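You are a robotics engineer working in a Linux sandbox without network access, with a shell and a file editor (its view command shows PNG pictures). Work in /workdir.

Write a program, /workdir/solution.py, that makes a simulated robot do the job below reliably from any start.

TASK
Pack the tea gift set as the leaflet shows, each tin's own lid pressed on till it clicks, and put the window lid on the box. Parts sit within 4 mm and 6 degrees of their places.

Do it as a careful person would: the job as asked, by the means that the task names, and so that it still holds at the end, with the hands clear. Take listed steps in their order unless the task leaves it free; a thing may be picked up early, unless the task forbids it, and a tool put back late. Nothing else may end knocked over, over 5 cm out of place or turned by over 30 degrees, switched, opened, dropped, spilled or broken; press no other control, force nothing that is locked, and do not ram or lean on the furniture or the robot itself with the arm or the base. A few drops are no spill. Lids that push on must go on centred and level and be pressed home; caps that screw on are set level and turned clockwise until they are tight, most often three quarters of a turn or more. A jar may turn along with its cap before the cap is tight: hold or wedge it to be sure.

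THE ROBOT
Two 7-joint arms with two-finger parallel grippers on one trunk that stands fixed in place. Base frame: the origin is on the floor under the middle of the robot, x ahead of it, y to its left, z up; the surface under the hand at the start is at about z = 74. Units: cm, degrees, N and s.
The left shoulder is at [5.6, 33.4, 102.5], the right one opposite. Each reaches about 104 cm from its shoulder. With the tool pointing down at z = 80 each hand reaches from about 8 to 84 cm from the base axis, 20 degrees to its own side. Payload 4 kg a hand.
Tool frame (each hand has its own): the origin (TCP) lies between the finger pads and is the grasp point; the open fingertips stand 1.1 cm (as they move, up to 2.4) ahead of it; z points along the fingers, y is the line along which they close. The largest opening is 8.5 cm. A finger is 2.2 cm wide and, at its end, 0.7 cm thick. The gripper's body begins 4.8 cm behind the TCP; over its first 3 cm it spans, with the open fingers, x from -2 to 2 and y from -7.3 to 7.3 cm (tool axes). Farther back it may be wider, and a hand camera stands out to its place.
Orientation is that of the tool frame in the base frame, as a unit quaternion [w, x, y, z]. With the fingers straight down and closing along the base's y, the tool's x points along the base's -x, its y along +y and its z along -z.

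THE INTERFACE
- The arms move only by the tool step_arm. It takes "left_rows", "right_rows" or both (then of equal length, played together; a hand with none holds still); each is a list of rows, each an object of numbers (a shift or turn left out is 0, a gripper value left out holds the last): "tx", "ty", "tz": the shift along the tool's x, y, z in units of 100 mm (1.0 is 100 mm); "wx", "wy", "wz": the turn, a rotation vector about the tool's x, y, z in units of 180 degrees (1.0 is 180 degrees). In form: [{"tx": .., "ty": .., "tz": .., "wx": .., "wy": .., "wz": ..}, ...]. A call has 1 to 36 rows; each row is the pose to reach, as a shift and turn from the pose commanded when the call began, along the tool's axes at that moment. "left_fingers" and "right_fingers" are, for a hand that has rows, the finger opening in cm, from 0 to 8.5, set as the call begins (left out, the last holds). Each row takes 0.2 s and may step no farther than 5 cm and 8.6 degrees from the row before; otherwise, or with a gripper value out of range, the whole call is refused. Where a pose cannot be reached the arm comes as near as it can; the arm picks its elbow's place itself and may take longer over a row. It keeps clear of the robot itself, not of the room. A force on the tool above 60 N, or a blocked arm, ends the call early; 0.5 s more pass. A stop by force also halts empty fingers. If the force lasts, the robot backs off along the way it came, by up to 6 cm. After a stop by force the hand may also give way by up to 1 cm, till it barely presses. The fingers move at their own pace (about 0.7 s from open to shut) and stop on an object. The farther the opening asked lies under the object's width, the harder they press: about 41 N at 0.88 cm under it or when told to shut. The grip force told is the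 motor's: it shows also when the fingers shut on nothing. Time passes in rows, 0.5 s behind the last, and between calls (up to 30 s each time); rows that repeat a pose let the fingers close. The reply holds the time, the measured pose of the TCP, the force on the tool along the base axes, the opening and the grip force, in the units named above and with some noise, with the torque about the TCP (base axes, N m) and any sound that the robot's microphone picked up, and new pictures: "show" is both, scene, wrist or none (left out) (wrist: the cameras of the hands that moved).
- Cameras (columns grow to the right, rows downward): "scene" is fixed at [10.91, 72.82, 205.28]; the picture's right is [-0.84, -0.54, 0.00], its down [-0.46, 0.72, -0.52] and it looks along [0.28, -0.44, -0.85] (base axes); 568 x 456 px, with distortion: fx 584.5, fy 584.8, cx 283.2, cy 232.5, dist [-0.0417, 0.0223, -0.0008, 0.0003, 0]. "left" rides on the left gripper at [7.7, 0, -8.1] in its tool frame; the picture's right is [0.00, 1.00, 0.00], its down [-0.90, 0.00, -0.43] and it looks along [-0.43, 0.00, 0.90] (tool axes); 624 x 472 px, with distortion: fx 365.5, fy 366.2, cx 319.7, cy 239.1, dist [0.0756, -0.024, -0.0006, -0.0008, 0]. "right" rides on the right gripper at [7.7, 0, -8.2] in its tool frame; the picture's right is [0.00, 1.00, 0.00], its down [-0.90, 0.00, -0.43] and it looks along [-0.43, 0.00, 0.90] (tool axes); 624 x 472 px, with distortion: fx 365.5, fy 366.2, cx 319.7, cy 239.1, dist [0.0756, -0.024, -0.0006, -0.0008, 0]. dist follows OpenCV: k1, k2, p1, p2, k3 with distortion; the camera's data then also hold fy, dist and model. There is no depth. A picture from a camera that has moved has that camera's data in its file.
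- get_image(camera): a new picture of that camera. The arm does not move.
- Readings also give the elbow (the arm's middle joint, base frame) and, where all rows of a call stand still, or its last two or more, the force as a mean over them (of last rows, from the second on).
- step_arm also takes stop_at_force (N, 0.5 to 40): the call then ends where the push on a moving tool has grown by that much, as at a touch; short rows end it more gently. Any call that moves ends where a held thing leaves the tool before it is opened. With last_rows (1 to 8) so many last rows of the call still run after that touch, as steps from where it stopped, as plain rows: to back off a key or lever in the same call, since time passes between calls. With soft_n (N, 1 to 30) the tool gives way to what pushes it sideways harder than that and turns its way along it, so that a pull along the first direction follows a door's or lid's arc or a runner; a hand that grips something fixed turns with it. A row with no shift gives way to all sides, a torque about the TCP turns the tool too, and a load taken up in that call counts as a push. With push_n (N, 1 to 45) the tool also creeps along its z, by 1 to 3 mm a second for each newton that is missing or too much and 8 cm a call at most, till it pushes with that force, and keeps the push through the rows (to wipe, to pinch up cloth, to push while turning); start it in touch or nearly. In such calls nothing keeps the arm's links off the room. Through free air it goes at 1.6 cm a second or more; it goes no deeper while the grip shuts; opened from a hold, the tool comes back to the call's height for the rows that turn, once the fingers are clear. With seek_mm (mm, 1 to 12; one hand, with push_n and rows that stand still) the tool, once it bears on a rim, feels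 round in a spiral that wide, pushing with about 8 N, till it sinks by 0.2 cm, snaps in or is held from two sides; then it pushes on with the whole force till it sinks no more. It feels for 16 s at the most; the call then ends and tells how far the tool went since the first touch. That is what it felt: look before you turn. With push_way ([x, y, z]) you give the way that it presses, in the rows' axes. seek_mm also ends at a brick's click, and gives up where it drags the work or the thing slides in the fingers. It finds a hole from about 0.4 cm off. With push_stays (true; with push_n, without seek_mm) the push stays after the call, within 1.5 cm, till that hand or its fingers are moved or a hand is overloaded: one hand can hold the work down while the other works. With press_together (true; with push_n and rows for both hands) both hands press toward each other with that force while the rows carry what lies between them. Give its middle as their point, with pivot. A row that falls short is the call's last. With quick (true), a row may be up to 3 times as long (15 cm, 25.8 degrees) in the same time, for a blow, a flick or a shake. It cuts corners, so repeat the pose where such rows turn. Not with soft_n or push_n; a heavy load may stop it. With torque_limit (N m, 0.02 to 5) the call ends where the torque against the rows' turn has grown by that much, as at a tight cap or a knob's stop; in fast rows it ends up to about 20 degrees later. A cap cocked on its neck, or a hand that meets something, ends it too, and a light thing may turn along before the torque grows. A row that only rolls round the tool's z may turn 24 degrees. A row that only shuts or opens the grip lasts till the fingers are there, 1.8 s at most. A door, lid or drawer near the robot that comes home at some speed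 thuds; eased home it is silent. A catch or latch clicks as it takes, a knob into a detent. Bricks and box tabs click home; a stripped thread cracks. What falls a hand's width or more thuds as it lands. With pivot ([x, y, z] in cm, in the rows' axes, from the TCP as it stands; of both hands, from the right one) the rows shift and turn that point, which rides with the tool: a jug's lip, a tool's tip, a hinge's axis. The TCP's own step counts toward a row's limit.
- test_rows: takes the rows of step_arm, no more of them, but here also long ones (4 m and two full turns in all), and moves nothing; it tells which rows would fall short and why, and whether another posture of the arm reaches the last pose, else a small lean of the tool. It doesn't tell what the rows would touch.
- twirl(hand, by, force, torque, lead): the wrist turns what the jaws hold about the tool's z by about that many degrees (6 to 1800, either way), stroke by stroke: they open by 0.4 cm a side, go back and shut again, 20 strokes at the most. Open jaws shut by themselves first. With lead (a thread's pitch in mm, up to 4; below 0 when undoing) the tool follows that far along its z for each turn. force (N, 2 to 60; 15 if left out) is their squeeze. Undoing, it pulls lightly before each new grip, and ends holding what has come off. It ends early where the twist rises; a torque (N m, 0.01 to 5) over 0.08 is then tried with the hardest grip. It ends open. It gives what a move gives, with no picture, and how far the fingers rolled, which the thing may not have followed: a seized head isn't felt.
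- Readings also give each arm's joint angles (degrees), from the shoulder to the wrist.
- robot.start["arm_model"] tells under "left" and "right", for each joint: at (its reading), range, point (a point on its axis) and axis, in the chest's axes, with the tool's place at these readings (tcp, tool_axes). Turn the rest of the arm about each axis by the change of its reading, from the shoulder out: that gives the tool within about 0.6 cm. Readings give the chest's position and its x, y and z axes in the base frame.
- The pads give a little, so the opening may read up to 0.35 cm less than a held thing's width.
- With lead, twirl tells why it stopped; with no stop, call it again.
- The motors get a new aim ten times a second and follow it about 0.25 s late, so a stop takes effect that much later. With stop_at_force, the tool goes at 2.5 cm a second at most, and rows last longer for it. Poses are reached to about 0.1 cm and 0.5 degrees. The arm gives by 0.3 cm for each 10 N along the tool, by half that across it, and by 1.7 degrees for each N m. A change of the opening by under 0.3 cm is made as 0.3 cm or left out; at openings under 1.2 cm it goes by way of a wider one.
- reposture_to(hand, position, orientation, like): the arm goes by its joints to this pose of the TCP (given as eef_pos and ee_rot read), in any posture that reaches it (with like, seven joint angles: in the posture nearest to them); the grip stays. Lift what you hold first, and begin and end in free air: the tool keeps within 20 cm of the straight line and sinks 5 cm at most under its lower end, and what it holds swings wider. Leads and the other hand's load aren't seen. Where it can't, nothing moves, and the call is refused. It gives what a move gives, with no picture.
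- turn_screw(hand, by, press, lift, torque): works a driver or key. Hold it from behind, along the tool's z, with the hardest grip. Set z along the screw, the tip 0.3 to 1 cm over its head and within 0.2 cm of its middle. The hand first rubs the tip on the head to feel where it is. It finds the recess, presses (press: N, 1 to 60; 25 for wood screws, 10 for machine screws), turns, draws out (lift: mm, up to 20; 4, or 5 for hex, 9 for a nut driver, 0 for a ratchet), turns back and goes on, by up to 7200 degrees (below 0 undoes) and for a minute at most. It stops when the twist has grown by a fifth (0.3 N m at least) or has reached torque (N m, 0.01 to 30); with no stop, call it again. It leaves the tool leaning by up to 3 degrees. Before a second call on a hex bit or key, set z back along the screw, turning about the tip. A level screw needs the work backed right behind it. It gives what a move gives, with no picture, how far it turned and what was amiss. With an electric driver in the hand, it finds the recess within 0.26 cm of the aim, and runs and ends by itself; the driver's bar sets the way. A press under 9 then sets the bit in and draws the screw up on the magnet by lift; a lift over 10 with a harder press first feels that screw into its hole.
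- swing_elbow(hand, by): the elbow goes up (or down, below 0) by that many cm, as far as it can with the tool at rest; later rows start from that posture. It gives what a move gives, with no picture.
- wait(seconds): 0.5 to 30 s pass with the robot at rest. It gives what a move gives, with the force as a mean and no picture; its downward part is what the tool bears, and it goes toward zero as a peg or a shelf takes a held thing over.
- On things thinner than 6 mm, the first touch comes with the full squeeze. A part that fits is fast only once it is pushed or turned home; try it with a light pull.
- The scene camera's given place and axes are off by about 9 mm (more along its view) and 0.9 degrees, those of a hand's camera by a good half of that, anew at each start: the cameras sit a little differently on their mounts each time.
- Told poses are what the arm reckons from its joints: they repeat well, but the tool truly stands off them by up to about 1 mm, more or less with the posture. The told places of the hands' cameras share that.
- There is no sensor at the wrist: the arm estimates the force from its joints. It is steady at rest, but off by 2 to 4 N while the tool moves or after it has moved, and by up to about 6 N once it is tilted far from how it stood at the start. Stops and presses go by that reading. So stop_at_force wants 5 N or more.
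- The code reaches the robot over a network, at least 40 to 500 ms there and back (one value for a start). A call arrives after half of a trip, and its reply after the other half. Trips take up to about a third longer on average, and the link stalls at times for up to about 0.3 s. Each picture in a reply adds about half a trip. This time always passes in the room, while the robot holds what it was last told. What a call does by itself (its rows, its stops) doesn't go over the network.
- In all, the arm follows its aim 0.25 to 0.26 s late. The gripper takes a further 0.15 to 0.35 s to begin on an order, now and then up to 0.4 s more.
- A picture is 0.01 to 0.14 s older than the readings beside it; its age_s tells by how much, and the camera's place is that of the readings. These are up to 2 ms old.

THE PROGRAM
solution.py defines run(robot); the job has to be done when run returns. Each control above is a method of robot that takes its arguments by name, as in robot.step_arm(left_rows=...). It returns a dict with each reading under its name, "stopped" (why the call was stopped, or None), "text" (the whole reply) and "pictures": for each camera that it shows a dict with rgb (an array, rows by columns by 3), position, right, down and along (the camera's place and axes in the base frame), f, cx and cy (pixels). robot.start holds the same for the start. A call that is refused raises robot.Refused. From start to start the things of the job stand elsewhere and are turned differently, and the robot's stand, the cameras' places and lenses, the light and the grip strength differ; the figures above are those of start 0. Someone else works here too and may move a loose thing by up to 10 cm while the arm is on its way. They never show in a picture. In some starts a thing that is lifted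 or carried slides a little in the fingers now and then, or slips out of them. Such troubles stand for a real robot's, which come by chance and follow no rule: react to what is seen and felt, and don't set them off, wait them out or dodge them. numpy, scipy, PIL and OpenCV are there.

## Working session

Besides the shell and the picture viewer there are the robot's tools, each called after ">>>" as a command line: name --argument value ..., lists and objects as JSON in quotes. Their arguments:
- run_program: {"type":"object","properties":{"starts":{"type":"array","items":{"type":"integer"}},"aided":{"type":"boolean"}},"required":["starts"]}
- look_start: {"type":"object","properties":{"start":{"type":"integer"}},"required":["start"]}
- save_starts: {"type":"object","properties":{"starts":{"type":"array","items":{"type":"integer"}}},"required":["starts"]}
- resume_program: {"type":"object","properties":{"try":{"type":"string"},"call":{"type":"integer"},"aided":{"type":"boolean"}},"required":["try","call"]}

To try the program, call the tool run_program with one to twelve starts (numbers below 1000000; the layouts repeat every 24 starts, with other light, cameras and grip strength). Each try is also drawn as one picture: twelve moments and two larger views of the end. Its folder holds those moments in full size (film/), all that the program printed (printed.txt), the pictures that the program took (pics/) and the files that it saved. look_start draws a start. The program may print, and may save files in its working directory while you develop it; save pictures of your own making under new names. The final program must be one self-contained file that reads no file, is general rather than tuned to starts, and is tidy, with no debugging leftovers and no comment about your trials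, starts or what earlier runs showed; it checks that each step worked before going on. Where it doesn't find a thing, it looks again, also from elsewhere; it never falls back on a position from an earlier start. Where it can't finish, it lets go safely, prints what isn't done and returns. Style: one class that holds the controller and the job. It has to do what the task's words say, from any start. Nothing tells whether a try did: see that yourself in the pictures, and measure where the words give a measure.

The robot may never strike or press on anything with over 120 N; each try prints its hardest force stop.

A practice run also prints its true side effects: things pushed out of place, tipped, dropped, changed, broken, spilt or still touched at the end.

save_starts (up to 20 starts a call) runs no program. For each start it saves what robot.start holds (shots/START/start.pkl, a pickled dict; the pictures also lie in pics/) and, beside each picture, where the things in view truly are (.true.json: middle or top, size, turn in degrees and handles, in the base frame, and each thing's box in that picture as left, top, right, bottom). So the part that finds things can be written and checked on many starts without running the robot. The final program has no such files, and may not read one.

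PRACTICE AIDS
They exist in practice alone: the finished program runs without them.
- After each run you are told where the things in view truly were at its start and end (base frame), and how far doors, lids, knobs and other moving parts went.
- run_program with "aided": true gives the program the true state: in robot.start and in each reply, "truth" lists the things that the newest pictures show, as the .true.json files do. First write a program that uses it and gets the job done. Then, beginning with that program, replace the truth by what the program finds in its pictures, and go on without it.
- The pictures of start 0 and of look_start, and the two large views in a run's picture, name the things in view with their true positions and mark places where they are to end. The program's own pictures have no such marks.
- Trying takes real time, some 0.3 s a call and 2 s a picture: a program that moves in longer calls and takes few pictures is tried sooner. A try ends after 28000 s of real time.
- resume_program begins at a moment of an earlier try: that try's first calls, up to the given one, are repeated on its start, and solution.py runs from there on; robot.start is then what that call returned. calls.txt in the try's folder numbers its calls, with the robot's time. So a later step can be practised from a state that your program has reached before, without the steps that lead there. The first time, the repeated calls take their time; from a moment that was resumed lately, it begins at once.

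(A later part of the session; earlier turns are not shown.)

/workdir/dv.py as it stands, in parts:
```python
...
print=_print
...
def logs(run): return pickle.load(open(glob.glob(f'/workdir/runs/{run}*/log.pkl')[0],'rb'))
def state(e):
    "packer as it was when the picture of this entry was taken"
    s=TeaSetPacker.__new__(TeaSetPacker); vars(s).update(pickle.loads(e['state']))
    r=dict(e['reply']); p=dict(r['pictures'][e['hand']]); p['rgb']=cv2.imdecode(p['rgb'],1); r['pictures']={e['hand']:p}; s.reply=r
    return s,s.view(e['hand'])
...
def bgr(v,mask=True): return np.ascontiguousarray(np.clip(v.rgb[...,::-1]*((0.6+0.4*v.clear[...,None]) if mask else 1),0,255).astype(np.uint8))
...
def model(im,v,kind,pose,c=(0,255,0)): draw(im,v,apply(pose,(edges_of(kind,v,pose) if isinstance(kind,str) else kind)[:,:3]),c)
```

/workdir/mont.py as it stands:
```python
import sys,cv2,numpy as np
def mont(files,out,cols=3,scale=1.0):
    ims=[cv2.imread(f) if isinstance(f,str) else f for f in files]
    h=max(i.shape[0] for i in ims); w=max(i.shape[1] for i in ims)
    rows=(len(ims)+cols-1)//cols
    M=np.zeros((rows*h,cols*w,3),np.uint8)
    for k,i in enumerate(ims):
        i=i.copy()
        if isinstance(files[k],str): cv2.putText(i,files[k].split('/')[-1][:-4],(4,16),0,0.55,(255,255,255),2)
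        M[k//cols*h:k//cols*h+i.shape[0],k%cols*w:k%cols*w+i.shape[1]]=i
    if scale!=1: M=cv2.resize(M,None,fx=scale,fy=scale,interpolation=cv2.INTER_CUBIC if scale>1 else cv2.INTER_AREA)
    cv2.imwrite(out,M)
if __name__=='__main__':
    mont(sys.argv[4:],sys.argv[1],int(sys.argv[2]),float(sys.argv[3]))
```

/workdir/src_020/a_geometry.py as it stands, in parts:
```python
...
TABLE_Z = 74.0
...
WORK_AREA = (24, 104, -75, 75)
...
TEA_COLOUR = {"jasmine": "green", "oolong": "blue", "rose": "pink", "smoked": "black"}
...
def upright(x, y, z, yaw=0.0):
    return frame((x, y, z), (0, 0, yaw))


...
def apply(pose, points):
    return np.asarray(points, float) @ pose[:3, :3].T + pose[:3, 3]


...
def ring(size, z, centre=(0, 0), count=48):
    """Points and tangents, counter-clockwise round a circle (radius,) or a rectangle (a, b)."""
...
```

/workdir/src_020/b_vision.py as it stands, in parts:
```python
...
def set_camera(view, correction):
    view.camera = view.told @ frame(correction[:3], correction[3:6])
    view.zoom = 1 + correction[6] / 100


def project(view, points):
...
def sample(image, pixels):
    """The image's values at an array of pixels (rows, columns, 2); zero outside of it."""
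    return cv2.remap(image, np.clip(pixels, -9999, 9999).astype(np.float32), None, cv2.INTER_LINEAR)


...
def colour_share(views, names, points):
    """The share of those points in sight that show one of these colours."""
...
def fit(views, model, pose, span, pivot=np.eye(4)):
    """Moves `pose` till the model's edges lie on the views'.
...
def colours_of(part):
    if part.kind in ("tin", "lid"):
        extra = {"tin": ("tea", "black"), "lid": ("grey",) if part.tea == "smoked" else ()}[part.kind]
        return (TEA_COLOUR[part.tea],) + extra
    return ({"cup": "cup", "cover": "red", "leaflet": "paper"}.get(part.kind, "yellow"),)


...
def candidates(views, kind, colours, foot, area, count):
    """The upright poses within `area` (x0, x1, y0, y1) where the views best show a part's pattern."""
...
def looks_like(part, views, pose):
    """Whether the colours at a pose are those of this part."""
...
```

```bash
cd /workdir && sed -n 300,600p src/d_packer.py; cat src/z_dev.py; cat dv.py ed.py resume.py
```

```text
        for hand, hold in itertools.product(SIDE, holds(part.kind)):
            taking, pose = best_variant(hand, part.kind, part.pose, hold, hold.width + 1.6, obstacles)
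            if taking < np.inf:
                putting = best_variant(hand, part.kind, target, hold, hold.width + 0.5, obstacles)[0]
                plans.append(Record(hand=hand, hold=hold, pose=pose, cost=taking + putting + hold.cost))
        return min((plan for plan in plans if plan.cost < np.inf), key=lambda plan: plan.cost, default=None)

    def take(self, part, plan):
        """Looks at a part from close above, grips it and makes sure that it is held."""
        hand, hold = plan.hand, plan.hold
        self.travel(hand, self.aloft(plan.pose @ hold.tool), fingers=hold.width + 1.6, look=True)
        views = [self.view(hand)]
        found = fit(views, part.kind, plan.pose, (0.8, 0.8, 0, 0, 0, 0 if part.kind in ROUND else 4))
        self.note(part, found)
        if found.quality < (0.5 if looks_like(part, views, found.pose) else 0.75):
            raise RuntimeError("it isn't where it was")
        part.pose = found.pose
        self.glide(hand, self.aloft(part.pose @ hold.tool))
        if self.lower(hand, part.pose @ hold.tool):
            raise RuntimeError("the fingers met something")
        soft = part.kind == "foam"
        self.play(hand, [self.aim[hand]] * 4, fingers=hold.width - (1.8 if soft else 0.95), look=True)
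        # The fingers centre and align the part; only the misses along their faces remain.
        miss = inv(part.pose @ hold.tool) @ self.tool(hand)
        hold.tool = hold.seen = hold.tool @ frame(miss[:3, 3] * (1, 0, 1), turn_of(miss) * (0, 1, 0))
        self.load = Record(part=part, hand=hand, hold=hold)
        seen = self.sight_load(self.view(hand))
        if seen is None or norm((inv(seen) @ hold.tool)[:3, 3]) > 0.7 or not (soft or abs(self.gap(hand) - hold.width) < 0.4):
            self.release(1.6)
            raise RuntimeError("the fingers didn't get it well")
        small = part.kind not in ("foam", "cover")
        hold.tool, hold.seen = hold.tool @ frame((0, (inv(hold.tool) @ seen)[1, 3], 0)) if small else seen, seen

    def sight_load(self, view):
        """The tool's pose in the frame of the held part as a picture shows it, or None."""
        part, hand, hold = self.load.part, self.load.hand, self.load.hold
        pads = apply(hold.seen, (0, 0, 1.5))
        centre = upright(*pads[:2], FOAM_HEIGHT if part.kind == "foam" else pads[2], yaw_of(hold.seen))
        squash = strained(1 - self.gap(hand) / hold.width if part.kind == "foam" else 0)
        guess = self.tool(hand) @ inv(hold.seen) @ centre @ squash @ inv(centre)
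        found = fit_widely([view], part.kind, guess, SLIDE[part.kind], centre)
        self.load.quality = found.quality
        if found.quality < 0.45:
            return None
        # A squashed thing keeps its size across the squash, which tells how far from the camera it is.
        pose, eye = found.pose @ centre, view.camera[:3, 3]
        pose[:3, :3], strain = polar(pose[:3, :3])
        pose[:3, 3] = eye + (pose[:3, 3] - eye) / np.linalg.eigvalsh(strain[:2, :2])[-1]
        return centre @ inv(pose) @ self.tool(hand)

    def follow_load(self, view):
        """Notes how the held part has slid in the fingers since it was last seen."""
        part, hand, hold = self.load.part, self.load.hand, self.load.hold
        seen = self.sight_load(view)
        if seen is not None:
            slide = seen @ inv(hold.seen)
            if norm(apply(slide, BODY[part.kind]) - BODY[part.kind], axis=1).max() > 0.12:
                hold.tool, hold.seen = slide @ hold.tool, seen
        part.pose = self.tool(hand) @ inv(hold.tool)
        return seen is not None

    def target_edges(self, part):
        """The edges, in the box's frame, of what a part goes into or onto."""
        if part.kind in ("foam", "cover"):
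            return edges_of("box", None, None)
        if part.kind == "lid":
            return edge(*ring((2.3,), 5.2, part.pocket))
        return pocket_edges(part.kind, part.pocket, SEAT_HEIGHT["foam"] + FOAM_HEIGHT)

    def vantage(self, goal, view, tool):
        """A pose above the goal, shifted so that the camera sees past its load where that goes.

        `view` was taken with the load in hand and the tool at `tool`.
        """
        part, hand = self.load.part, self.load.hand
        view, edges = past(view, [part]), self.target_edges(part)
        shifts = grid(-12, 12, -12, 12, 1.5).reshape(-1, 3)
        poses = np.array([shifted(self.aloft(goal), shift) for shift in shifts])
        points = np.array([apply(tool @ inv(pose) @ self.box.pose, edges[:, :3]) for pose in poses])
        seen = sample(cv2.erode(view.clear, np.ones((25, 25)), borderValue=0), project(view, points))
        fixing = np.linalg.eigvalsh(np.einsum("pe,ei,ej->pij", seen, edges[:, 3:5], edges[:, 3:5]))[:, 0]
        room = clearance(poses, self.spheres(hand), self.obstacles(but=part))
        costs = (0.5 * np.minimum(strain(hand, poses), 99) + 99 * (room < 0.3) + 0.12 * norm(shifts, axis=1)
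                 - 5 * np.sqrt(np.maximum(fixing, 0) / (fixing.max() + 1e-6)))
        return poses[np.argmin(costs)]

    def measure_target(self, view):
        """Measures the box and, from the place's own edges, the pose at which the load is to end."""
        part = self.load.part
        standing = [other for other in self.parts if other.packed and other is not self.foam]
        edges = [edges_of("box", None, None)]
        if self.foam.packed:
            edges += [self.target_edges(other) for other in self.parts
                      if other.kind in POCKET_SIZE and not other.packed]
        box = fit_widely([past(view, [part, *standing])], np.vstack(edges), self.box.pose, (0.8, 0.8, 0, 0, 0, 3))
        if box.quality < 0.5:
            raise RuntimeError("the box isn't where it was")
        self.move_box(box.pose)
        if part.kind in ("foam", "cover"):
            return self.place_of(part)
        view = past(view, [part, *(other for other in standing if other.pocket != part.pocket)])
        if part.kind == "lid":
            tin = self.tins[part.tea]
            near = fit([above_foam(view)], "tin", tin.pose, (0.2, 0.2, 0, 0, 0, 0))
            near.pose = near.pose @ inv(tin.pose) @ box.pose
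        else:
            near = fit([view], self.target_edges(part), box.pose,
                       (0.2, 0.2, 0, 0, 0, 1 if part.kind == "scoop" else 0), upright(*part.pocket, 0))
        self.note(part, near)
        if near.quality < 0.3:
            raise RuntimeError("its place isn't free")
        return near.pose @ upright(*part.pocket, SEAT_HEIGHT[part.kind])

    def dip_foam(self, target):
        """Slides the foam into the box, one end first. Tells how far to its side it has to go instead, or 0."""
        hand, hold = self.load.hand, self.load.hold
        end, rim = np.sign(hold.tool[0, 0]), RIM_HEIGHT - SEAT_HEIGHT["foam"]
        over = end_first(target, end, rim + 0.5) @ hold.tool
        for pose in (self.aloft(over), raised(over, 0.5), over):
            self.glide(hand, pose)
        self.play(hand, [raised(over, -drop) for drop in (0.3, 0.6, 0.8, 1, 1.1, 1.1)], look=True)
        if not self.follow_load(self.view(hand)):
            raise RuntimeError("it doesn't sit well in the fingers")
        left, right = apply(inv(target) @ self.foam.pose, [(13.6 * end, 6.7, 0), (13.6 * end, -6.7, 0)])[:, 2]
        self.note(self.foam, Record(quality=left, pose=right))
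        if max(left, right) > rim - 0.25:
            return 0.1 * np.sign(right - left)
        self.feel_along(hand, [pose @ hold.tool for pose in (
            end_first(target, end, 1.8), end_first(target, end, 0.5), raised(target, 0.5))])
        return 0

    def put_in(self):
        """Carries the load to its place in the box, lowers it till it sits and lets it go."""
        part, hand, hold = self.load.part, self.load.hand, self.load.hold
        gripped, tool = self.view(hand), self.tool(hand)
        target = best_variant(hand, part.kind, self.place_of(part), hold, hold.width + 0.5, self.obstacles(part))[1]
        turn = inv(self.place_of(part)) @ target
        vantage = self.vantage(target @ hold.tool, gripped, tool)
        for nudge in (0, 0, 0, 0, 0) if part is self.foam else (0, 0.12, -0.12):
            self.travel(hand, vantage, look=True)
            view = self.view(hand)
            if not self.follow_load(view):
                raise RuntimeError("it doesn't sit well in the fingers")
            target = self.measure_target(view) @ turn
            goal = shifted(target @ hold.tool, nudge * np.cross((target @ hold.tool)[:3, 1], (0, 0, -1)))
            if part is self.foam:
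                aside = self.dip_foam(target)
                if aside:
                    turn = turn @ frame((0, aside, 0))
                    continue
                goal = target @ hold.tool
            else:
                self.glide(hand, self.aloft(goal))
            self.lower(hand, raised(goal, -0.35), look=True)
            self.follow_load(self.view(hand))
            if part.pose[2, 3] - target[2, 3] < 0.3:
                self.release(0.5)
                part.pose = target
                return
        raise RuntimeError("it doesn't go into its place")

    def release(self, play):
        hand, width = self.load.hand, self.load.hold.width
        self.load = None
        self.play(hand, [self.aim[hand]] * 4, fingers=width + play)

    def set_down(self):
        """Puts the load on a free piece of the table, as near to the box as it can."""
        part, hand, hold = self.load.part, self.load.hand, self.load.hold
        spots = np.array([upright(x, y, TABLE_Z, yaw) for x, y in self.ground for yaw in range(0, 360, 30)])
        spots = spots[np.isfinite(strain(hand, spots @ hold.tool))]
        obstacles = self.obstacles(but=part)
        room = clearance(spots @ hold.tool, self.spheres(hand), obstacles)
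        costs = (effort(hand, spots @ hold.tool, hold.width + 1.6, obstacles) + 4 * np.maximum(2.5 - room, 0)
                 + 99 * (outside(apply(inv(self.box.pose), spots[:, :3, 3]), footprint("box")) < 0)
                 + 0.1 * norm(spots[:, :2, 3] - self.box.pose[:2, 3], axis=1))
        for _ in range(3):
            spot = spots[np.argmin(costs)]
            self.travel(hand, self.aloft(spot @ hold.tool))
            self.lower(hand, raised(spot @ hold.tool, -0.3))
            if self.tool(hand)[2, 3] - (spot @ hold.tool)[2, 3] < 0.9:
                break
            costs += 99 * (norm(spots[:, :2, 3] - spot[:2, 3], axis=1) < 8)
        part.pose = spot
        self.release(1.6)

    def press(self, lid, hand):
        """Presses a lid down with the shut fingers, harder and harder, till it clicks."""
        self.rise(hand)
        top = raised(lid.pose, height("lid"))
        options = []
        for tilt in (0, 7, 14, 21, 28):
            tip = Record(tool=tool_axes(0, tilt) @ frame((0.9 * (tilt > 0), 0, -tip_reach(0))))
            cost, pose = best_variant(hand, "lid", top, tip, 0, self.obstacles(lid))
            options.append((cost + 0.1 * tilt, pose @ tip.tool))
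        goal = min(options, key=lambda option: option[0])[1]
        self.travel(hand, self.aloft(goal), fingers=0)
        self.play(hand, [self.aim[hand]] * 2)
        self.lower(hand, raised(goal, -0.5))
        touch = self.aim[hand]
        for depth in np.arange(1, 4.6, 0.5):
            self.play(hand, [raised(touch, 0.25 - depth), raised(touch, -depth)])
            if "snap" in str(self.reply.get("heard")):
                return
            if self.reply[f"{hand}_ft_force"][2] > 45:
                break
        raise RuntimeError("it didn't click")

    def fetch(self, part):
        """Takes a part so that it can be put in, by way of the table where no hand can do both."""
        plan = self.plan(part, self.place_of(part))
        if plan is None:
            plan = self.plan(part, part.pose)
            if plan is None:
                raise RuntimeError("no hand reaches it")
            self.take(part, plan)
            self.set_down()
            plan = self.plan(part, self.place_of(part))
            if plan is None:
                raise RuntimeError("no hand reaches both it and its place")
        self.take(part, plan)

    def pack(self, part):
        for _ in range(ATTEMPTS):
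            if part.pose is None:
                self.search([part])
            try:
                self.fetch(part)
                self.put_in()
                if part.kind == "lid":
                    self.press(part, self.working)
                part.packed = True
                return
            except RuntimeError as trouble:
                print(f"{part.name}: {trouble}")
                if self.load:
                    self.set_down()
                part.pose = None
        raise RuntimeError(f"the {part.name} couldn't be packed")

    def pack_all(self, parts):
        """Packs parts in their order and looks whether they are in place, till all are."""
        for _ in range(3):
            for part in parts:
                if not part.packed:
                    self.pack(part)
            self.inspect()
            if all(part.packed for part in parts):
                return
        raise RuntimeError("not everything stays in its place")

    def withdraw(self):
        """Sets down what is still held and takes the hand away."""
        try:
            if self.load:
                self.set_down()
            if self.working:
                self.park(self.working)
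        except RuntimeError as trouble:
            print(f"While withdrawing: {trouble}")

    def run(self):
        try:
            self.survey()
            self.pack_all(self.parts[:-1])
            self.pack_all([self.cover])
        except RuntimeError as trouble:
            print(f"Stopped: {trouble}")
        self.withdraw()
        missing = [part.name for part in self.parts if not part.packed]
        print(f"Not packed: {', '.join(missing)}" if missing else "The set is packed and closed.")


def run(robot):
    TeaSetPacker(robot).run()


# ---- development only
import pickle, time, traceback
np.set_printoptions(precision=2, suppress=True, linewidth=200)
NAMES = {"foam": "foam insert", "cup": "tasting cup", "scoop": "bamboo scoop", "cover": "window lid", "box": "tea set box"}
def true_of(self, part, pose):
    name = NAMES.get(part.kind) or (f"{part.tea} tea tin" if part.kind == "tin" else f"{part.tea} tin lid")
    ts = [t for t in self.reply.get("truth", []) if t["name"] == name]
    if not ts: return "?"
    mid = apply(pose, (0, 0, height(part.kind) / 2))
    t = min(ts, key=lambda t: norm(mid - t["centre"]))
    e = mid - t["centre"]
    s = f"{e}"
    if part.kind not in ROUND: s += f" dyaw {(yaw_of(pose) - t['yaw'] + 90) % 180 - 90:.1f}"
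    return s + f" tilt {np.degrees(np.arccos(min(pose[2,2],1))):.1f}/{t['tilt']}"
_print = print
def print(*a, **k):
    _print(*a, **k)
    if "file" not in k: _print("!!", *a, file=DEVLOG, flush=True)
DEVLOG = None
class Dev(TeaSetPacker):
    def __init__(self, robot):
        self.log = []; self.n = 0
        super().__init__(robot)
    def say(self, *a): print(f"[{self.n} {self.reply['time']:.0f}]", *a, file=DEVLOG, flush=True)
    def play(self, hand, poses, fingers=None, look=False, **options):
        try:
            return super().play(hand, poses, fingers, look, **options)
        finally:
            r = self.reply
            if "left the tool" in (r["stopped"] or ""): self.say("  DROP", [(t["name"], t["centre"], t["tilt"]) for t in r.get("truth", []) if t["tilt"] > 2 or norm(np.subtract(t["centre"], self.tool(hand)[:3, 3])[:2]) < 7])
            extra = {k: v for k, v in r.items() if k not in self.robot.start and "joints allow" not in k and "mean" not in k and k != "truth" and "stopped" not in k}
            e = self.tool(hand)[:3, 3] - poses[-1][:3, 3]
            if extra or r["stopped"] or (norm(e) > 0.3 and self.gap(hand) > 0.5):
                self.say("   ", hand, "at", self.tool(hand)[:3, 3], "e", e, "F", r[hand + "_ft_force"], (r["stopped"] or "").replace("the force on the tool changed by as much as was asked; the commanded pose now lies on the row's line, as far along as the tool got", "touch")[28:150], extra or "")
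    def view(self, hand):
        if not self.log or self.log[-1]["n"] != self.n:
            r = dict(self.reply); p = dict(r["pictures"][hand]); p["rgb"] = cv2.imencode(".jpg", p["rgb"], [1, 96, cv2.IMWRITE_JPEG_SAMPLING_FACTOR, cv2.IMWRITE_JPEG_SAMPLING_FACTOR_444])[1]; r["pictures"] = {hand: p}
            state = {k: v for k, v in vars(self).items() if k not in ("robot", "reply", "log")}
            self.log.append(dict(n=self.n, hand=hand, reply=r, state=pickle.dumps(state)))
        return super().view(hand)
    def calibrate(self, hand, views):
        super().calibrate(hand, views)
        self.say("calib", hand, self.correction[hand], true_of(self, self.box, self.box.pose))
    def take(self, part, plan):
        self.say("TAKE", part.name, plan.hand, "tilt", plan.hold.tilt, "from", part.pose[:3, 3], f"cost {plan.cost:.1f}")
        super().take(part, plan)
    def sight_load(self, view):
        seen = super().sight_load(view); part, hand, hold = self.load.part, self.load.hand, self.load.hold
        if seen is None: self.say("  load NOT SEEN", f"q {self.load.quality:.2f}", "gap", self.gap(hand), true_of(self, part, self.tool(hand) @ inv(hold.tool))); return seen
        d = hold.seen @ inv(seen)
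        self.say("  load q", f"{self.load.quality:.2f}", "moved", d[:3, 3], turn_of(d).round(1), "| fit", true_of(self, part, self.tool(hand) @ inv(seen)), "| before", true_of(self, part, self.tool(hand) @ inv(hold.tool)), "gap", self.gap(hand))
        return seen
    def note(self, part, found):
        if np.ndim(found.pose) == 0: return self.say("  dip", f"{found.quality:.2f} {found.pose:.2f}", "T", self.reply[self.load.hand + "_ft_torque"], self.reply[self.load.hand + "_ft_force"])
        self.say("  note", part.name, f"q {found.quality:.2f}", (found.pose - part.pose)[:3, 3] if not self.load else "")
    def call(self, control, **arguments):
        self.n += 1
        super().call(control, **arguments)
        if "position" in arguments:
            h = arguments["hand"]; e = self.tool(h)[:3, 3] - arguments["position"]
            if norm(e) > 0.2 or self.reply["stopped"] or abs(self.reply[h + "_joint angles"][0]) > 60: self.say("  swing", h, e, self.reply[h + "_joint angles"], self.reply["stopped"])
    def take_stock(self, views):
        ok = super().take_stock(views)
        self.say("STOCK", ok, "box", true_of(self, self.box, self.box.pose), [(p.name, p.pose[:2, 3].round(1).tolist() if p.pose is not None else None) for p in self.parts if not p.packed])
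        return ok
    def measure_target(self, view):
        t = super().measure_target(view); part = self.load.part
        s = ""
        if part.kind == "lid": s = true_of(self, self.tins[part.tea], raised(t, -4.3))
        elif part.kind in POCKET_SIZE: s = true_of(self, self.foam, t @ upright(*np.negative(part.pocket), 0.4 - SEAT_HEIGHT[part.kind]))
        self.say("  target box-true", true_of(self, self.box, self.box.pose), "| local", (t - self.place_of(part))[:2, 3], "| local-true", s)
        return t
def run(robot):
    global DEVLOG
    DEVLOG = open("dev.txt", "w")
    packer = Dev(robot)
    try:
        packer.run()
    except Exception:
        traceback.print_exc(file=__import__("sys").stdout)
    packer.say("END", [p.name for p in packer.parts if not p.packed], f"cpu {time.process_time():.0f}")
    pickle.dump(packer.log, open("log.pkl", "wb"))
import pickle,sys,glob,time
SRC=''.join(open(f).read() for f in sorted(glob.glob('/workdir/src/[a-y]_*.py')))+open('/workdir/src/z_dev.py').read()
exec(SRC)
print=_print
from mont import mont
def logs(run): return pickle.load(open(glob.glob(f'/workdir/runs/{run}*/log.pkl')[0],'rb'))
def state(e):
    "packer as it was when the picture of this entry was taken"
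    s=TeaSetPacker.__new__(TeaSetPacker); vars(s).update(pickle.loads(e['state']))
    r=dict(e['reply']); p=dict(r['pictures'][e['hand']]); p['rgb']=cv2.imdecode(p['rgb'],1); r['pictures']={e['hand']:p}; s.reply=r
    return s,s.view(e['hand'])
def entry(L,n): return state([e for e in L if e['n']==n][0])
def bgr(v,mask=True): return np.ascontiguousarray(np.clip(v.rgb[...,::-1]*((0.6+0.4*v.clear[...,None]) if mask else 1),0,255).astype(np.uint8))
def draw(im,v,pts,c=(0,255,0),r=8):
    for p in np.clip(project(v,pts),-2000,2000): cv2.circle(im,(int(round(p[0]*8)),int(round(p[1]*8))),r,c,-1,cv2.LINE_AA,3)
def model(im,v,kind,pose,c=(0,255,0)): draw(im,v,apply(pose,(edges_of(kind,v,pose) if isinstance(kind,str) else kind)[:,:3]),c)
A,B,C,D,Z=['/workdir/src/'+n for n in ('a_geometry.py','b_vision.py','c_planning.py','d_packer.py','z_dev.py')]
def sub(f,a,b):
    s=open(f).read(); assert s.count(a)==1,(f,a,s.count(a)); open(f,'w').write(s.replace(a,b))
def cut(f,a,b,new):
    "replace from the start of a up to the start of b"
    s=open(f).read(); assert s.count(a)==1,(a,s.count(a)); i=s.index(a); j=s.index(b,i); open(f,'w').write(s[:i]+new+s[j:])
"""usage: resume.py RUN N exp.py -> solution.py that restores the packer's state at picture N and runs exp(self)"""
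import sys,base64,zlib,subprocess,pickle,glob
run,n,exp=sys.argv[1],int(sys.argv[2]),sys.argv[3]
L=pickle.load(open(glob.glob(f'/workdir/runs/{run}*/log.pkl')[0],'rb'))
st=[e for e in L if e['n']==n][0]['state']
subprocess.run(['./build.sh','dev'])
open('solution.py','a').write(f'''
import base64,zlib
{open(exp).read()}
def run(robot):
    global DEVLOG
    DEVLOG = open("dev.txt", "w")
    packer = Dev(robot)
    vars(packer).update(pickle.loads(zlib.decompress(base64.b64decode({base64.b64encode(zlib.compress(st))!r}))))
    try:
        exp(packer)
    except Exception:
        traceback.print_exc(file=__import__("sys").stdout)
    pickle.dump(packer.log, open("log.pkl", "wb"))
''')
```

```bash
cd /workdir && ls runs | tail -20; cat runs/020_start108/dev.txt | cut -c1-700; echo; grep -n "STOCK\|calib" runs/020_start102/dev.txt | cut -c1-700
```

```text
013_start1
014_start4
015_start1
015_start4
016_start102
016_start103
016_start104
016_start105
016_start106
016_start107
016_start108
016_start109
018_start102
019_start102
020_start102
020_start104
020_start105
020_start107
020_start108
020_start110
[13 50] calib left [-0.17  0.31 -1.13  0.08 -0.02  0.24  0.06] [ 0.01 -0.15  0.  ] dyaw -0.3 tilt 0.0/0
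[25 90] calib right [ 0.71 -0.36  0.1  -0.44 -0.71 -0.3  -0.04] [ 0.12 -0.19  0.  ] dyaw -0.3 tilt 0.0/0
[25 90] STOCK False box [ 0.08 -0.17  0.  ] dyaw -0.3 tilt 0.0/0 [('foam insert', [62.3, 36.5]), ('jasmine tin', [57.6, -22.9]), ('oolong tin', [72.3, 10.0]), ('rose tin', [66.9, -29.3]), ('smoked tin', None), ('jasmine lid', [64.4, 18.5]), ('oolong lid', [74.9, -15.4]), ('rose lid', [55.1, 17.9]), ('smoked lid', [73.5, -37.5]), ('cup 1', [70.6, -5.6]), ('cup 2', [46.4, -21.2]), ('cup 3', [45.8, 18.9]), ('scoop', [40.6, -31.6]), ('window lid', [66.8, -53.0])]
[42 144] STOCK False box [ 0.09 -0.17  0.  ] dyaw -0.3 tilt 0.0/0 [('foam insert', [62.3, 36.5]), ('jasmine tin', [57.6, -22.9]), ('oolong tin', [72.2, 10.0]), ('rose tin', [66.9, -29.2]), ('smoked tin', None), ('jasmine lid', [64.4, 18.5]), ('oolong lid', [74.9, -15.4]), ('rose lid', [55.2, 17.9]), ('smoked lid', [73.5, -37.5]), ('cup 1', [70.6, -5.6]), ('cup 2', [46.4, -21.2]), ('cup 3', [45.8, 18.9]), ('scoop', [40.6, -31.6]), ('window lid', [66.8, -53.0])]
[59 196] STOCK False box [ 0.05 -0.16  0.  ] dyaw -0.3 tilt 0.0/0 [('foam insert', [62.3, 36.5]), ('jasmine tin', [57.6, -22.9]), ('oolong tin', [72.3, 10.0]), ('rose tin', [66.9, -29.1]), ('smoked tin', None), ('jasmine lid', [64.4, 18.5]), ('oolong lid', [74.9, -15.4]), ('rose lid', [55.2, 17.9]), ('smoked lid', [73.5, -37.5]), ('cup 1', [46.4, -21.2]), ('cup 2', [45.8, 18.9]), ('cup 3', [70.6, -5.6]), ('scoop', [40.6, -31.5]), ('window lid', [66.8, -53.0])]
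[76 244] STOCK False box [ 0.06 -0.17  0.  ] dyaw -0.2 tilt 0.0/0 [('foam insert', [62.3, 36.5]), ('jasmine tin', [57.6, -22.9]), ('oolong tin', [72.2, 10.0]), ('rose tin', [66.8, -29.3]), ('smoked tin', None), ('jasmine lid', [64.4, 18.5]), ('oolong lid', [74.9, -15.4]), ('rose lid', [55.2, 17.9]), ('smoked lid', [73.5, -37.5]), ('cup 1', [70.6, -5.6]), ('cup 2', [45.8, 18.9]), ('cup 3', [46.3, -21.2]), ('scoop', [40.6, -31.6]), ('window lid', [66.8, -53.0])]
!! Stopped: not found: smoked tin
!! Not packed: foam insert, jasmine tin, oolong tin, rose tin, smoked tin, jasmine lid, oolong lid, rose lid, smoked lid, cup 1, cup 2, cup 3, scoop, window lid
[77 257] END ['foam insert', 'jasmine tin', 'oolong tin', 'rose tin', 'smoked tin', 'jasmine lid', 'oolong lid', 'rose lid', 'smoked lid', 'cup 1', 'cup 2', 'cup 3', 'scoop', 'window lid'] cpu 36

1:[13 47] calib left [-0.34 -0.52  0.48 -0.68 -0.19  0.14 -0.01] [-0.01  0.01  0.  ] dyaw -0.1 tilt 0.0/0
2:[25 88] calib right [ 0.02 -0.02  0.27  0.21 -0.05  0.08 -0.16] [-0.12  0.02  0.  ] dyaw -0.1 tilt 0.0/0
3:[25 88] STOCK False box [-0.07  0.02  0.  ] dyaw -0.2 tilt 0.0/0 [('foam insert', [69.4, 41.4]), ('jasmine tin', [74.5, -11.7]), ('oolong tin', [42.9, 28.8]), ('rose tin', [42.9, -31.9]), ('smoked tin', None), ('jasmine lid', [61.4, 19.4]), ('oolong lid', [53.9, -24.5]), ('rose lid', [74.2, 10.9]), ('smoked lid', [66.7, -33.6]), ('cup 1', [37.9, 12.3]), ('cup 2', [62.9, -23.2]), ('cup 3', [73.7, 1.9]), ('scoop', [42.7, -11.9]), ('window lid', [62.5, -50.5])]
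4:[42 140] STOCK False box [-0.06  0.03  0.  ] dyaw -0.2 tilt 0.0/0 [('foam insert', [69.4, 41.4]), ('jasmine tin', [74.6, -11.7]), ('oolong tin', [42.9, 28.8]), ('rose tin', [42.9, -31.9]), ('smoked tin', None), ('jasmine lid', [61.5, 19.4]), ('oolong lid', [53.9, -24.5]), ('rose lid', [74.2, 10.9]), ('smoked lid', [66.7, -33.6]), ('cup 1', [37.9, 12.3]), ('cup 2', [73.7, 1.9]), ('cup 3', [62.9, -23.2]), ('scoop', [42.7, -11.9]), ('window lid', [62.5, -50.5])]
5:[59 191] STOCK True box [-0.07  0.01  0.  ] dyaw -0.1 tilt 0.0/0 [('foam insert', [69.4, 41.4]), ('jasmine tin', [74.6, -11.7]), ('oolong tin', [42.9, 28.8]), ('rose tin', [42.9, -31.9]), ('smoked tin', [70.0, 18.8]), ('jasmine lid', [61.4, 19.4]), ('oolong lid', [53.8, -24.5]), ('rose lid', [74.1, 10.9]), ('smoked lid', [66.8, -33.6]), ('cup 1', [37.9, 12.3]), ('cup 2', [73.7, 1.9]), ('cup 3', [62.9, -23.2]), ('scoop', [42.7, -11.9]), ('window lid', [62.5, -50.6])]
```

```bash
cd /workdir && cat > t11.py <<'E'
from dv import *
L=logs('020_start108')
ents=[e for e in L if e['n']<=25]
print([(e['n'],e['hand']) for e in ents])
s,_=state([e for e in L if e['n']>25][0])
views=[]
for e in ents:
    _,v=state(e); set_camera(v,s.correction[e['hand']]); views.append(v)
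ov=[v for v,e in zip(views,ents) if abs(v.camera[2,3]-115)<8]
print(len(ov),[v.camera[:3,3] for v in views])
part=s.tins['smoked']
ov=views[:4]+views[7:11]
c=candidates(ov,'tin',colours_of(part),TABLE_Z,WORK_AREA,16)
for g in c:
    f=fit(ov,'tin',g,(1,1,0,0,0,0))
    pose=f.pose
    top=5.2
    face = apply(pose, np.vstack([ring((r,), top)[0] for r in (0.5, 0.9, 1.2)]))
    wall = apply(pose, np.vstack([ring((r,), z)[0] for r, z in ((2.2, 5.1), (2.35, 4.3), (2.4, 3), (2.4, 1.5))]))
    mouth = apply(pose, ring((1.63,), top)[0])
    print(g[:2,3],f.pose[:2,3],round(f.quality,2),looks_like(part,ov,f.pose),{c:round(float(colour_share(ov,(c,),wall)),2) for c in TEA_COLOUR.values()},colour_share(ov, ("tea", "black"), face),colour_share(ov, ("yellow",), np.vstack([face, mouth])))
ims=[]
for v in ov[:4]:
    im=bgr(v); model(im,v,'tin',upright(74.2,19.9,74)); ims.append(im)
mont(ims,'view/a.png',2,1)
E
rm -f view/a.png; python3 t11.py
```

```text
[(4, 'left'), (6, 'left'), (8, 'left'), (10, 'left'), (11, 'left'), (12, 'left'), (13, 'left'), (16, 'right'), (18, 'right'), (20, 'right'), (22, 'right'), (23, 'right'), (24, 'right'), (25, 'right')]
7 [array([ 41.7 ,  45.16, 123.02]), array([ 41.61,  13.16, 123.05]), array([ 71.6 ,  45.19, 123.04]), array([ 71.59,  13.09, 123.06]), array([ 50.19,  -1.46, 111.95]), array([ 47.15,  -4.39, 104.15]), array([ 38.42,  -7.95, 107.78]), array([ 42.42, -45.82, 121.9 ]), array([ 42.46, -13.83, 121.86]), array([ 72.37, -45.76, 121.86]), array([ 72.43, -13.84, 121.87]), array([ 50.42,  -7.36, 110.59]), array([ 48.39,  -3.45, 102.81]), array([ 39.81,   1.72, 106.48])]
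[ 67.8 -29.1] [ 66.88 -29.28] 0.71 False {'green': 0.0, 'blue': 0.0, 'pink': 0.75, 'black': 0.02} 1.0 0.0
[ 57.9 -22.8] [ 57.59 -22.87] 0.66 False {'green': 0.76, 'blue': 0.0, 'pink': 0.0, 'black': 0.01} 0.9989259 0.0
[ 73.5 -36.6] [ 73.51 -37.45] 0.43 False {'green': 0.0, 'blue': 0.0, 'pink': 0.0, 'black': 0.3} 0.6137221 0.18098958
[72.3 10.2] [72.26 10.03] 0.69 False {'green': 0.0, 'blue': 0.66, 'pink': 0.0, 'black': 0.01} 0.9666329 0.0
[74.4 19.8] [74.24 19.84] 0.64 False {'green': 0.0, 'blue': 0.0, 'pink': 0.0, 'black': 0.56} 0.25062618 0.0
[58.8 -3. ] [58.73 -3.33] 0.26 False {'green': 0.0, 'blue': 0.0, 'pink': 0.0, 'black': 0.35} 0.66787606 0.041298762
[35.4  1.5] [36.06  0.92] 0.25 True {'green': 0.0, 'blue': 0.0, 'pink': 0.0, 'black': 0.33} 0.8502293 0.0
[74.7 16.8] [74.45 16.94] 0.3 False {'green': 0.0, 'blue': 0.0, 'pink': 0.0, 'black': 0.22} 0.44446254 0.02330017
[34.2 29.4] [34.2 29.4] 0.0 False {'green': 0.0, 'blue': 0.0, 'pink': 0.0, 'black': 0.0} 0.0 0.0
[ 34.8 -28.8] [ 34.97 -29.61] 0.09 False {'green': 0.0, 'blue': 0.0, 'pink': 0.0, 'black': 0.0} 0.0 0.0
[36.9  5.7] [36.87  5.05] 0.24 False {'green': 0.0, 'blue': 0.0, 'pink': 0.0, 'black': 0.17} 0.68184227 0.09891827
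[72.9 39.6] [72.89 38.92] 0.22 False {'green': 0.0, 'blue': 0.0, 'pink': 0.0, 'black': 0.07} 0.38534206 0.30193838
[ 56.1 -12. ] [ 55.95 -11.67] 0.25 False {'green': 0.0, 'blue': 0.0, 'pink': 0.0, 'black': 0.21} 0.4457388 0.041746117
[72.  33.3] [71.98 33.35] 0.28 False {'green': 0.0, 'blue': 0.0, 'pink': 0.0, 'black': 0.08} 0.2605116 0.31395468
[82.5 -6.3] [82.07 -6.93] 0.43 False {'green': 0.06, 'blue': 0.0, 'pink': 0.03, 'black': 0.01} 0.36672974 0.2502111
[34.8 61.5] [34.87 61.5 ] 0.03 False {'green': 0.0, 'blue': 0.0, 'pink': 0.0, 'black': 0.0} 0.0 0.0
```

View /workdir/view/a.png

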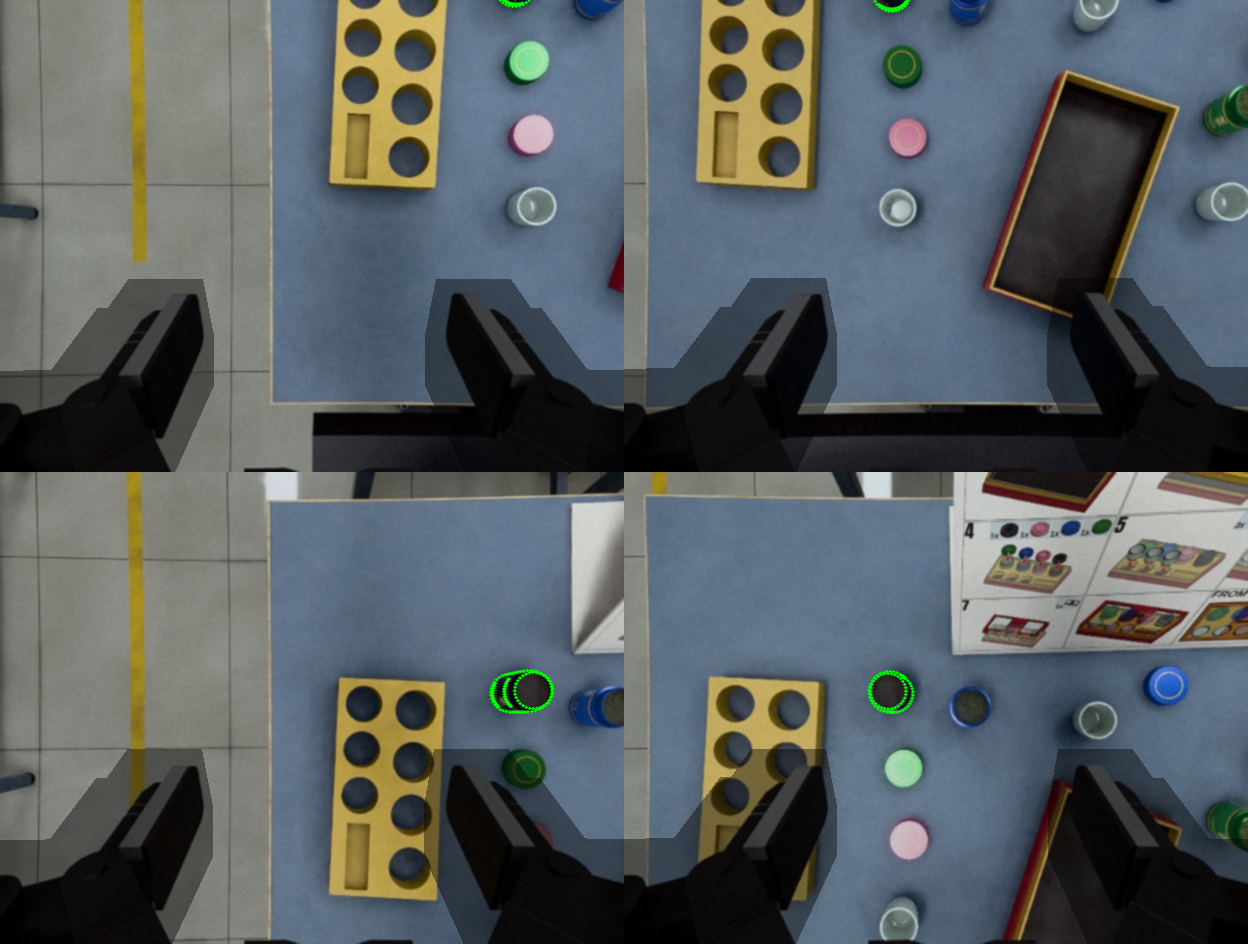

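```bash
cd /workdir && cat off1.py; cat lib_truth.py; cat > t12.py <<'E'
from dv import *
import os
for run in sorted(glob.glob('runs/0[12]*/log.pkl')):
    L=pickle.load(open(run,'rb'))
    ents=[e for e in L if e['n']<=30]
    try:
        later=[e for e in L if e['n']>25]
        s,_=state(later[0])
    except Exception as ex: print(run,'skip'); continue
    if not s.correction['right'].any(): continue
    out=[]
    for tea in TEA_COLOUR:
        H=[]
        for e in ents:
            t=[t for t in e['reply'].get('truth',[]) if t['name']==f'{tea} tea tin']
            if not t: continue
            _,v=state(e); set_camera(v,s.correction[e['hand']])
            if v.camera[2,3]<118: continue
            pose=upright(*t[0]['centre'][:2],74)
            face = apply(pose, np.vstack([ring((r,), 5.2)[0] for r in (0.5, 0.9, 1.2)]))
            px=project(v,face)[None]; c=sample(v.clear,px)[0]>0.99
            if c.mean()>0.9:
                rgb=np.median(sample(v.rgb,px)[0],axis=0); H.append(cv2.cvtColor(rgb[None,None]/255,cv2.COLOR_RGB2HSV)[0,0])
        H=np.array(H); H[:,0]=(H[:,0]+180)%360-180
        out.append(f"{tea[:3]} h{H[:,0].min():.0f}..{H[:,0].max():.0f} s{H[:,1].min():.2f}..{H[:,1].max():.2f} v{H[:,2].min():.2f}..{H[:,2].max():.2f}")
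    print(run[5:17],' | '.join(out))
E
python3 t12.py
```

```text
import pickle,sys,time
exec(open('src/a_geometry.py').read()+open('src/b_vision.py').read())
from lib_truth import truth
np.set_printoptions(precision=2,suppress=True,linewidth=170)
def tool(r,h):
    T=np.eye(4);q=r[h+'_ee_rot'];T[:3,:3]=Rotation.from_quat([*q[1:],q[0]]).as_matrix();T[:3,3]=r[h+'_eef_pos'];return T
def mk(r,h,cal,tab=None):
    p=r['pictures'][h]; t=table_colour(p['rgb'])
    v=make_view(p,t if t is not None else tab,cal)
    v.clear*=~hull_mask(v,[apply(tool(r,h),c) for c in finger_pieces(r[h+'_finger_gap'])],6 if cal.any() else 25)
    return v
AREA=(24,104,-75,75)
def calib(i):
    S=pickle.load(open(f'runs/008_start{i}/shots.pkl','rb'))
    z=np.zeros(7); V=[(t,h,mk(r,h,z)) for t,h,r in S]
    sv=[v for t,h,v in V if t=='survey']
    cs=candidates(sv,'box',('yellow',),74,AREA,6)
    sc=[sum(len(m[1]) for m in rim_matches(sv,c)) for c in cs]
    b=cs[int(np.argmax(sc))]
    cal={};boxes={}
    for hand in SIDE:
        M=rim_matches([v for t,h,v in V if h==hand],b)
        cal[hand],boxes[hand],w=solve_camera(M,b,z)
        print(i,hand,sc,len(M),cal[hand],boxes[hand][:2,3],round(yaw_of(boxes[hand]),2),round(w,2))
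    return [(t,h,mk(r,h,cal[h])) for t,h,r in S],cal
if __name__=='__main__':
    C={}
    for i in (0,1,2,3,5,7,11,13,17,19,21,22):
        V,C[i]=calib(i)
    pickle.dump(C,open('cal008.pkl','wb'))
import json,pickle
def truth(i):
    T={}
    for c in ['scene','left','right']:
        for t in json.load(open(f'/workdir/shots/{i%24}/pics/000_{c}.true.json'))['things']:
            T[(t['name'],tuple(t['centre']))]=t
    return [T[k] for k in sorted(T)]
010_start4/l jas h71..73 s0.44..0.48 v0.28..0.29 | ool h65..69 s0.31..0.31 v0.20..0.22 | ros h17..20 s0.42..0.51 v0.22..0.28 | smo h15..15 s0.22..0.35 v0.14..0.18
011_start1/l jas h70..73 s0.46..0.53 v0.25..0.29 | ool h65..66 s0.27..0.33 v0.18..0.20 | ros h17..17 s0.40..0.41 v0.28..0.29 | smo h11..13 s0.21..0.23 v0.17..0.18
011_start4/l jas h71..72 s0.43..0.48 v0.28..0.29 | ool h62..69 s0.31..0.31 v0.20..0.21 | ros h18..20 s0.42..0.50 v0.22..0.28 | smo h15..16 s0.22..0.34 v0.14..0.18
015_start1/l jas h70..72 s0.45..0.52 v0.25..0.29 | ool h65..65 s0.27..0.33 v0.18..0.21 | ros h17..18 s0.41..0.42 v0.28..0.29 | smo h10..14 s0.21..0.24 v0.17..0.18
015_start4/l jas h71..73 s0.44..0.47 v0.28..0.29 | ool h64..69 s0.31..0.32 v0.19..0.21 | ros h18..20 s0.42..0.50 v0.21..0.28 | smo h15..16 s0.22..0.34 v0.14..0.18
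016_start102 jas h72..74 s0.45..0.48 v0.25..0.29 | ool h68..69 s0.24..0.26 v0.19..0.22 | ros h15..16 s0.36..0.47 v0.22..0.27 | smo h6..6 s0.17..0.18 v0.18..0.19
016_start103 jas h69..71 s0.48..0.48 v0.27..0.28 | ool h62..66 s0.27..0.31 v0.20..0.22 | ros h18..19 s0.46..0.53 v0.21..0.27 | smo h11..11 s0.20..0.20 v0.18..0.18
runs/016_start104/log.pkl skip
016_start105 jas h71..77 s0.41..0.47 v0.27..0.28 | ool h63..65 s0.25..0.34 v0.17..0.20 | ros h12..14 s0.43..0.44 v0.26..0.27 | smo h2..4 s0.15..0.19 v0.17..0.18
016_start106 jas h71..73 s0.48..0.50 v0.28..0.28 | ool h63..68 s0.25..0.31 v0.19..0.21 | ros h14..16 s0.44..0.51 v0.24..0.28 | smo h-0..7 s0.16..0.21 v0.16..0.17
016_start107 jas h72..73 s0.44..0.47 v0.27..0.29 | ool h64..67 s0.28..0.30 v0.19..0.22 | ros h16..17 s0.38..0.44 v0.27..0.27 | smo h9..14 s0.19..0.25 v0.17..0.18
runs/016_start108/log.pkl skipTraceback (most recent call last):
  File "/workdir/t12.py", line 24, in <module>
    H=np.array(H); H[:,0]=(H[:,0]+180)%360-180
                           ~^^^^^
IndexError: too many indices for array: array is 1-dimensional, but 2 were indexed
```

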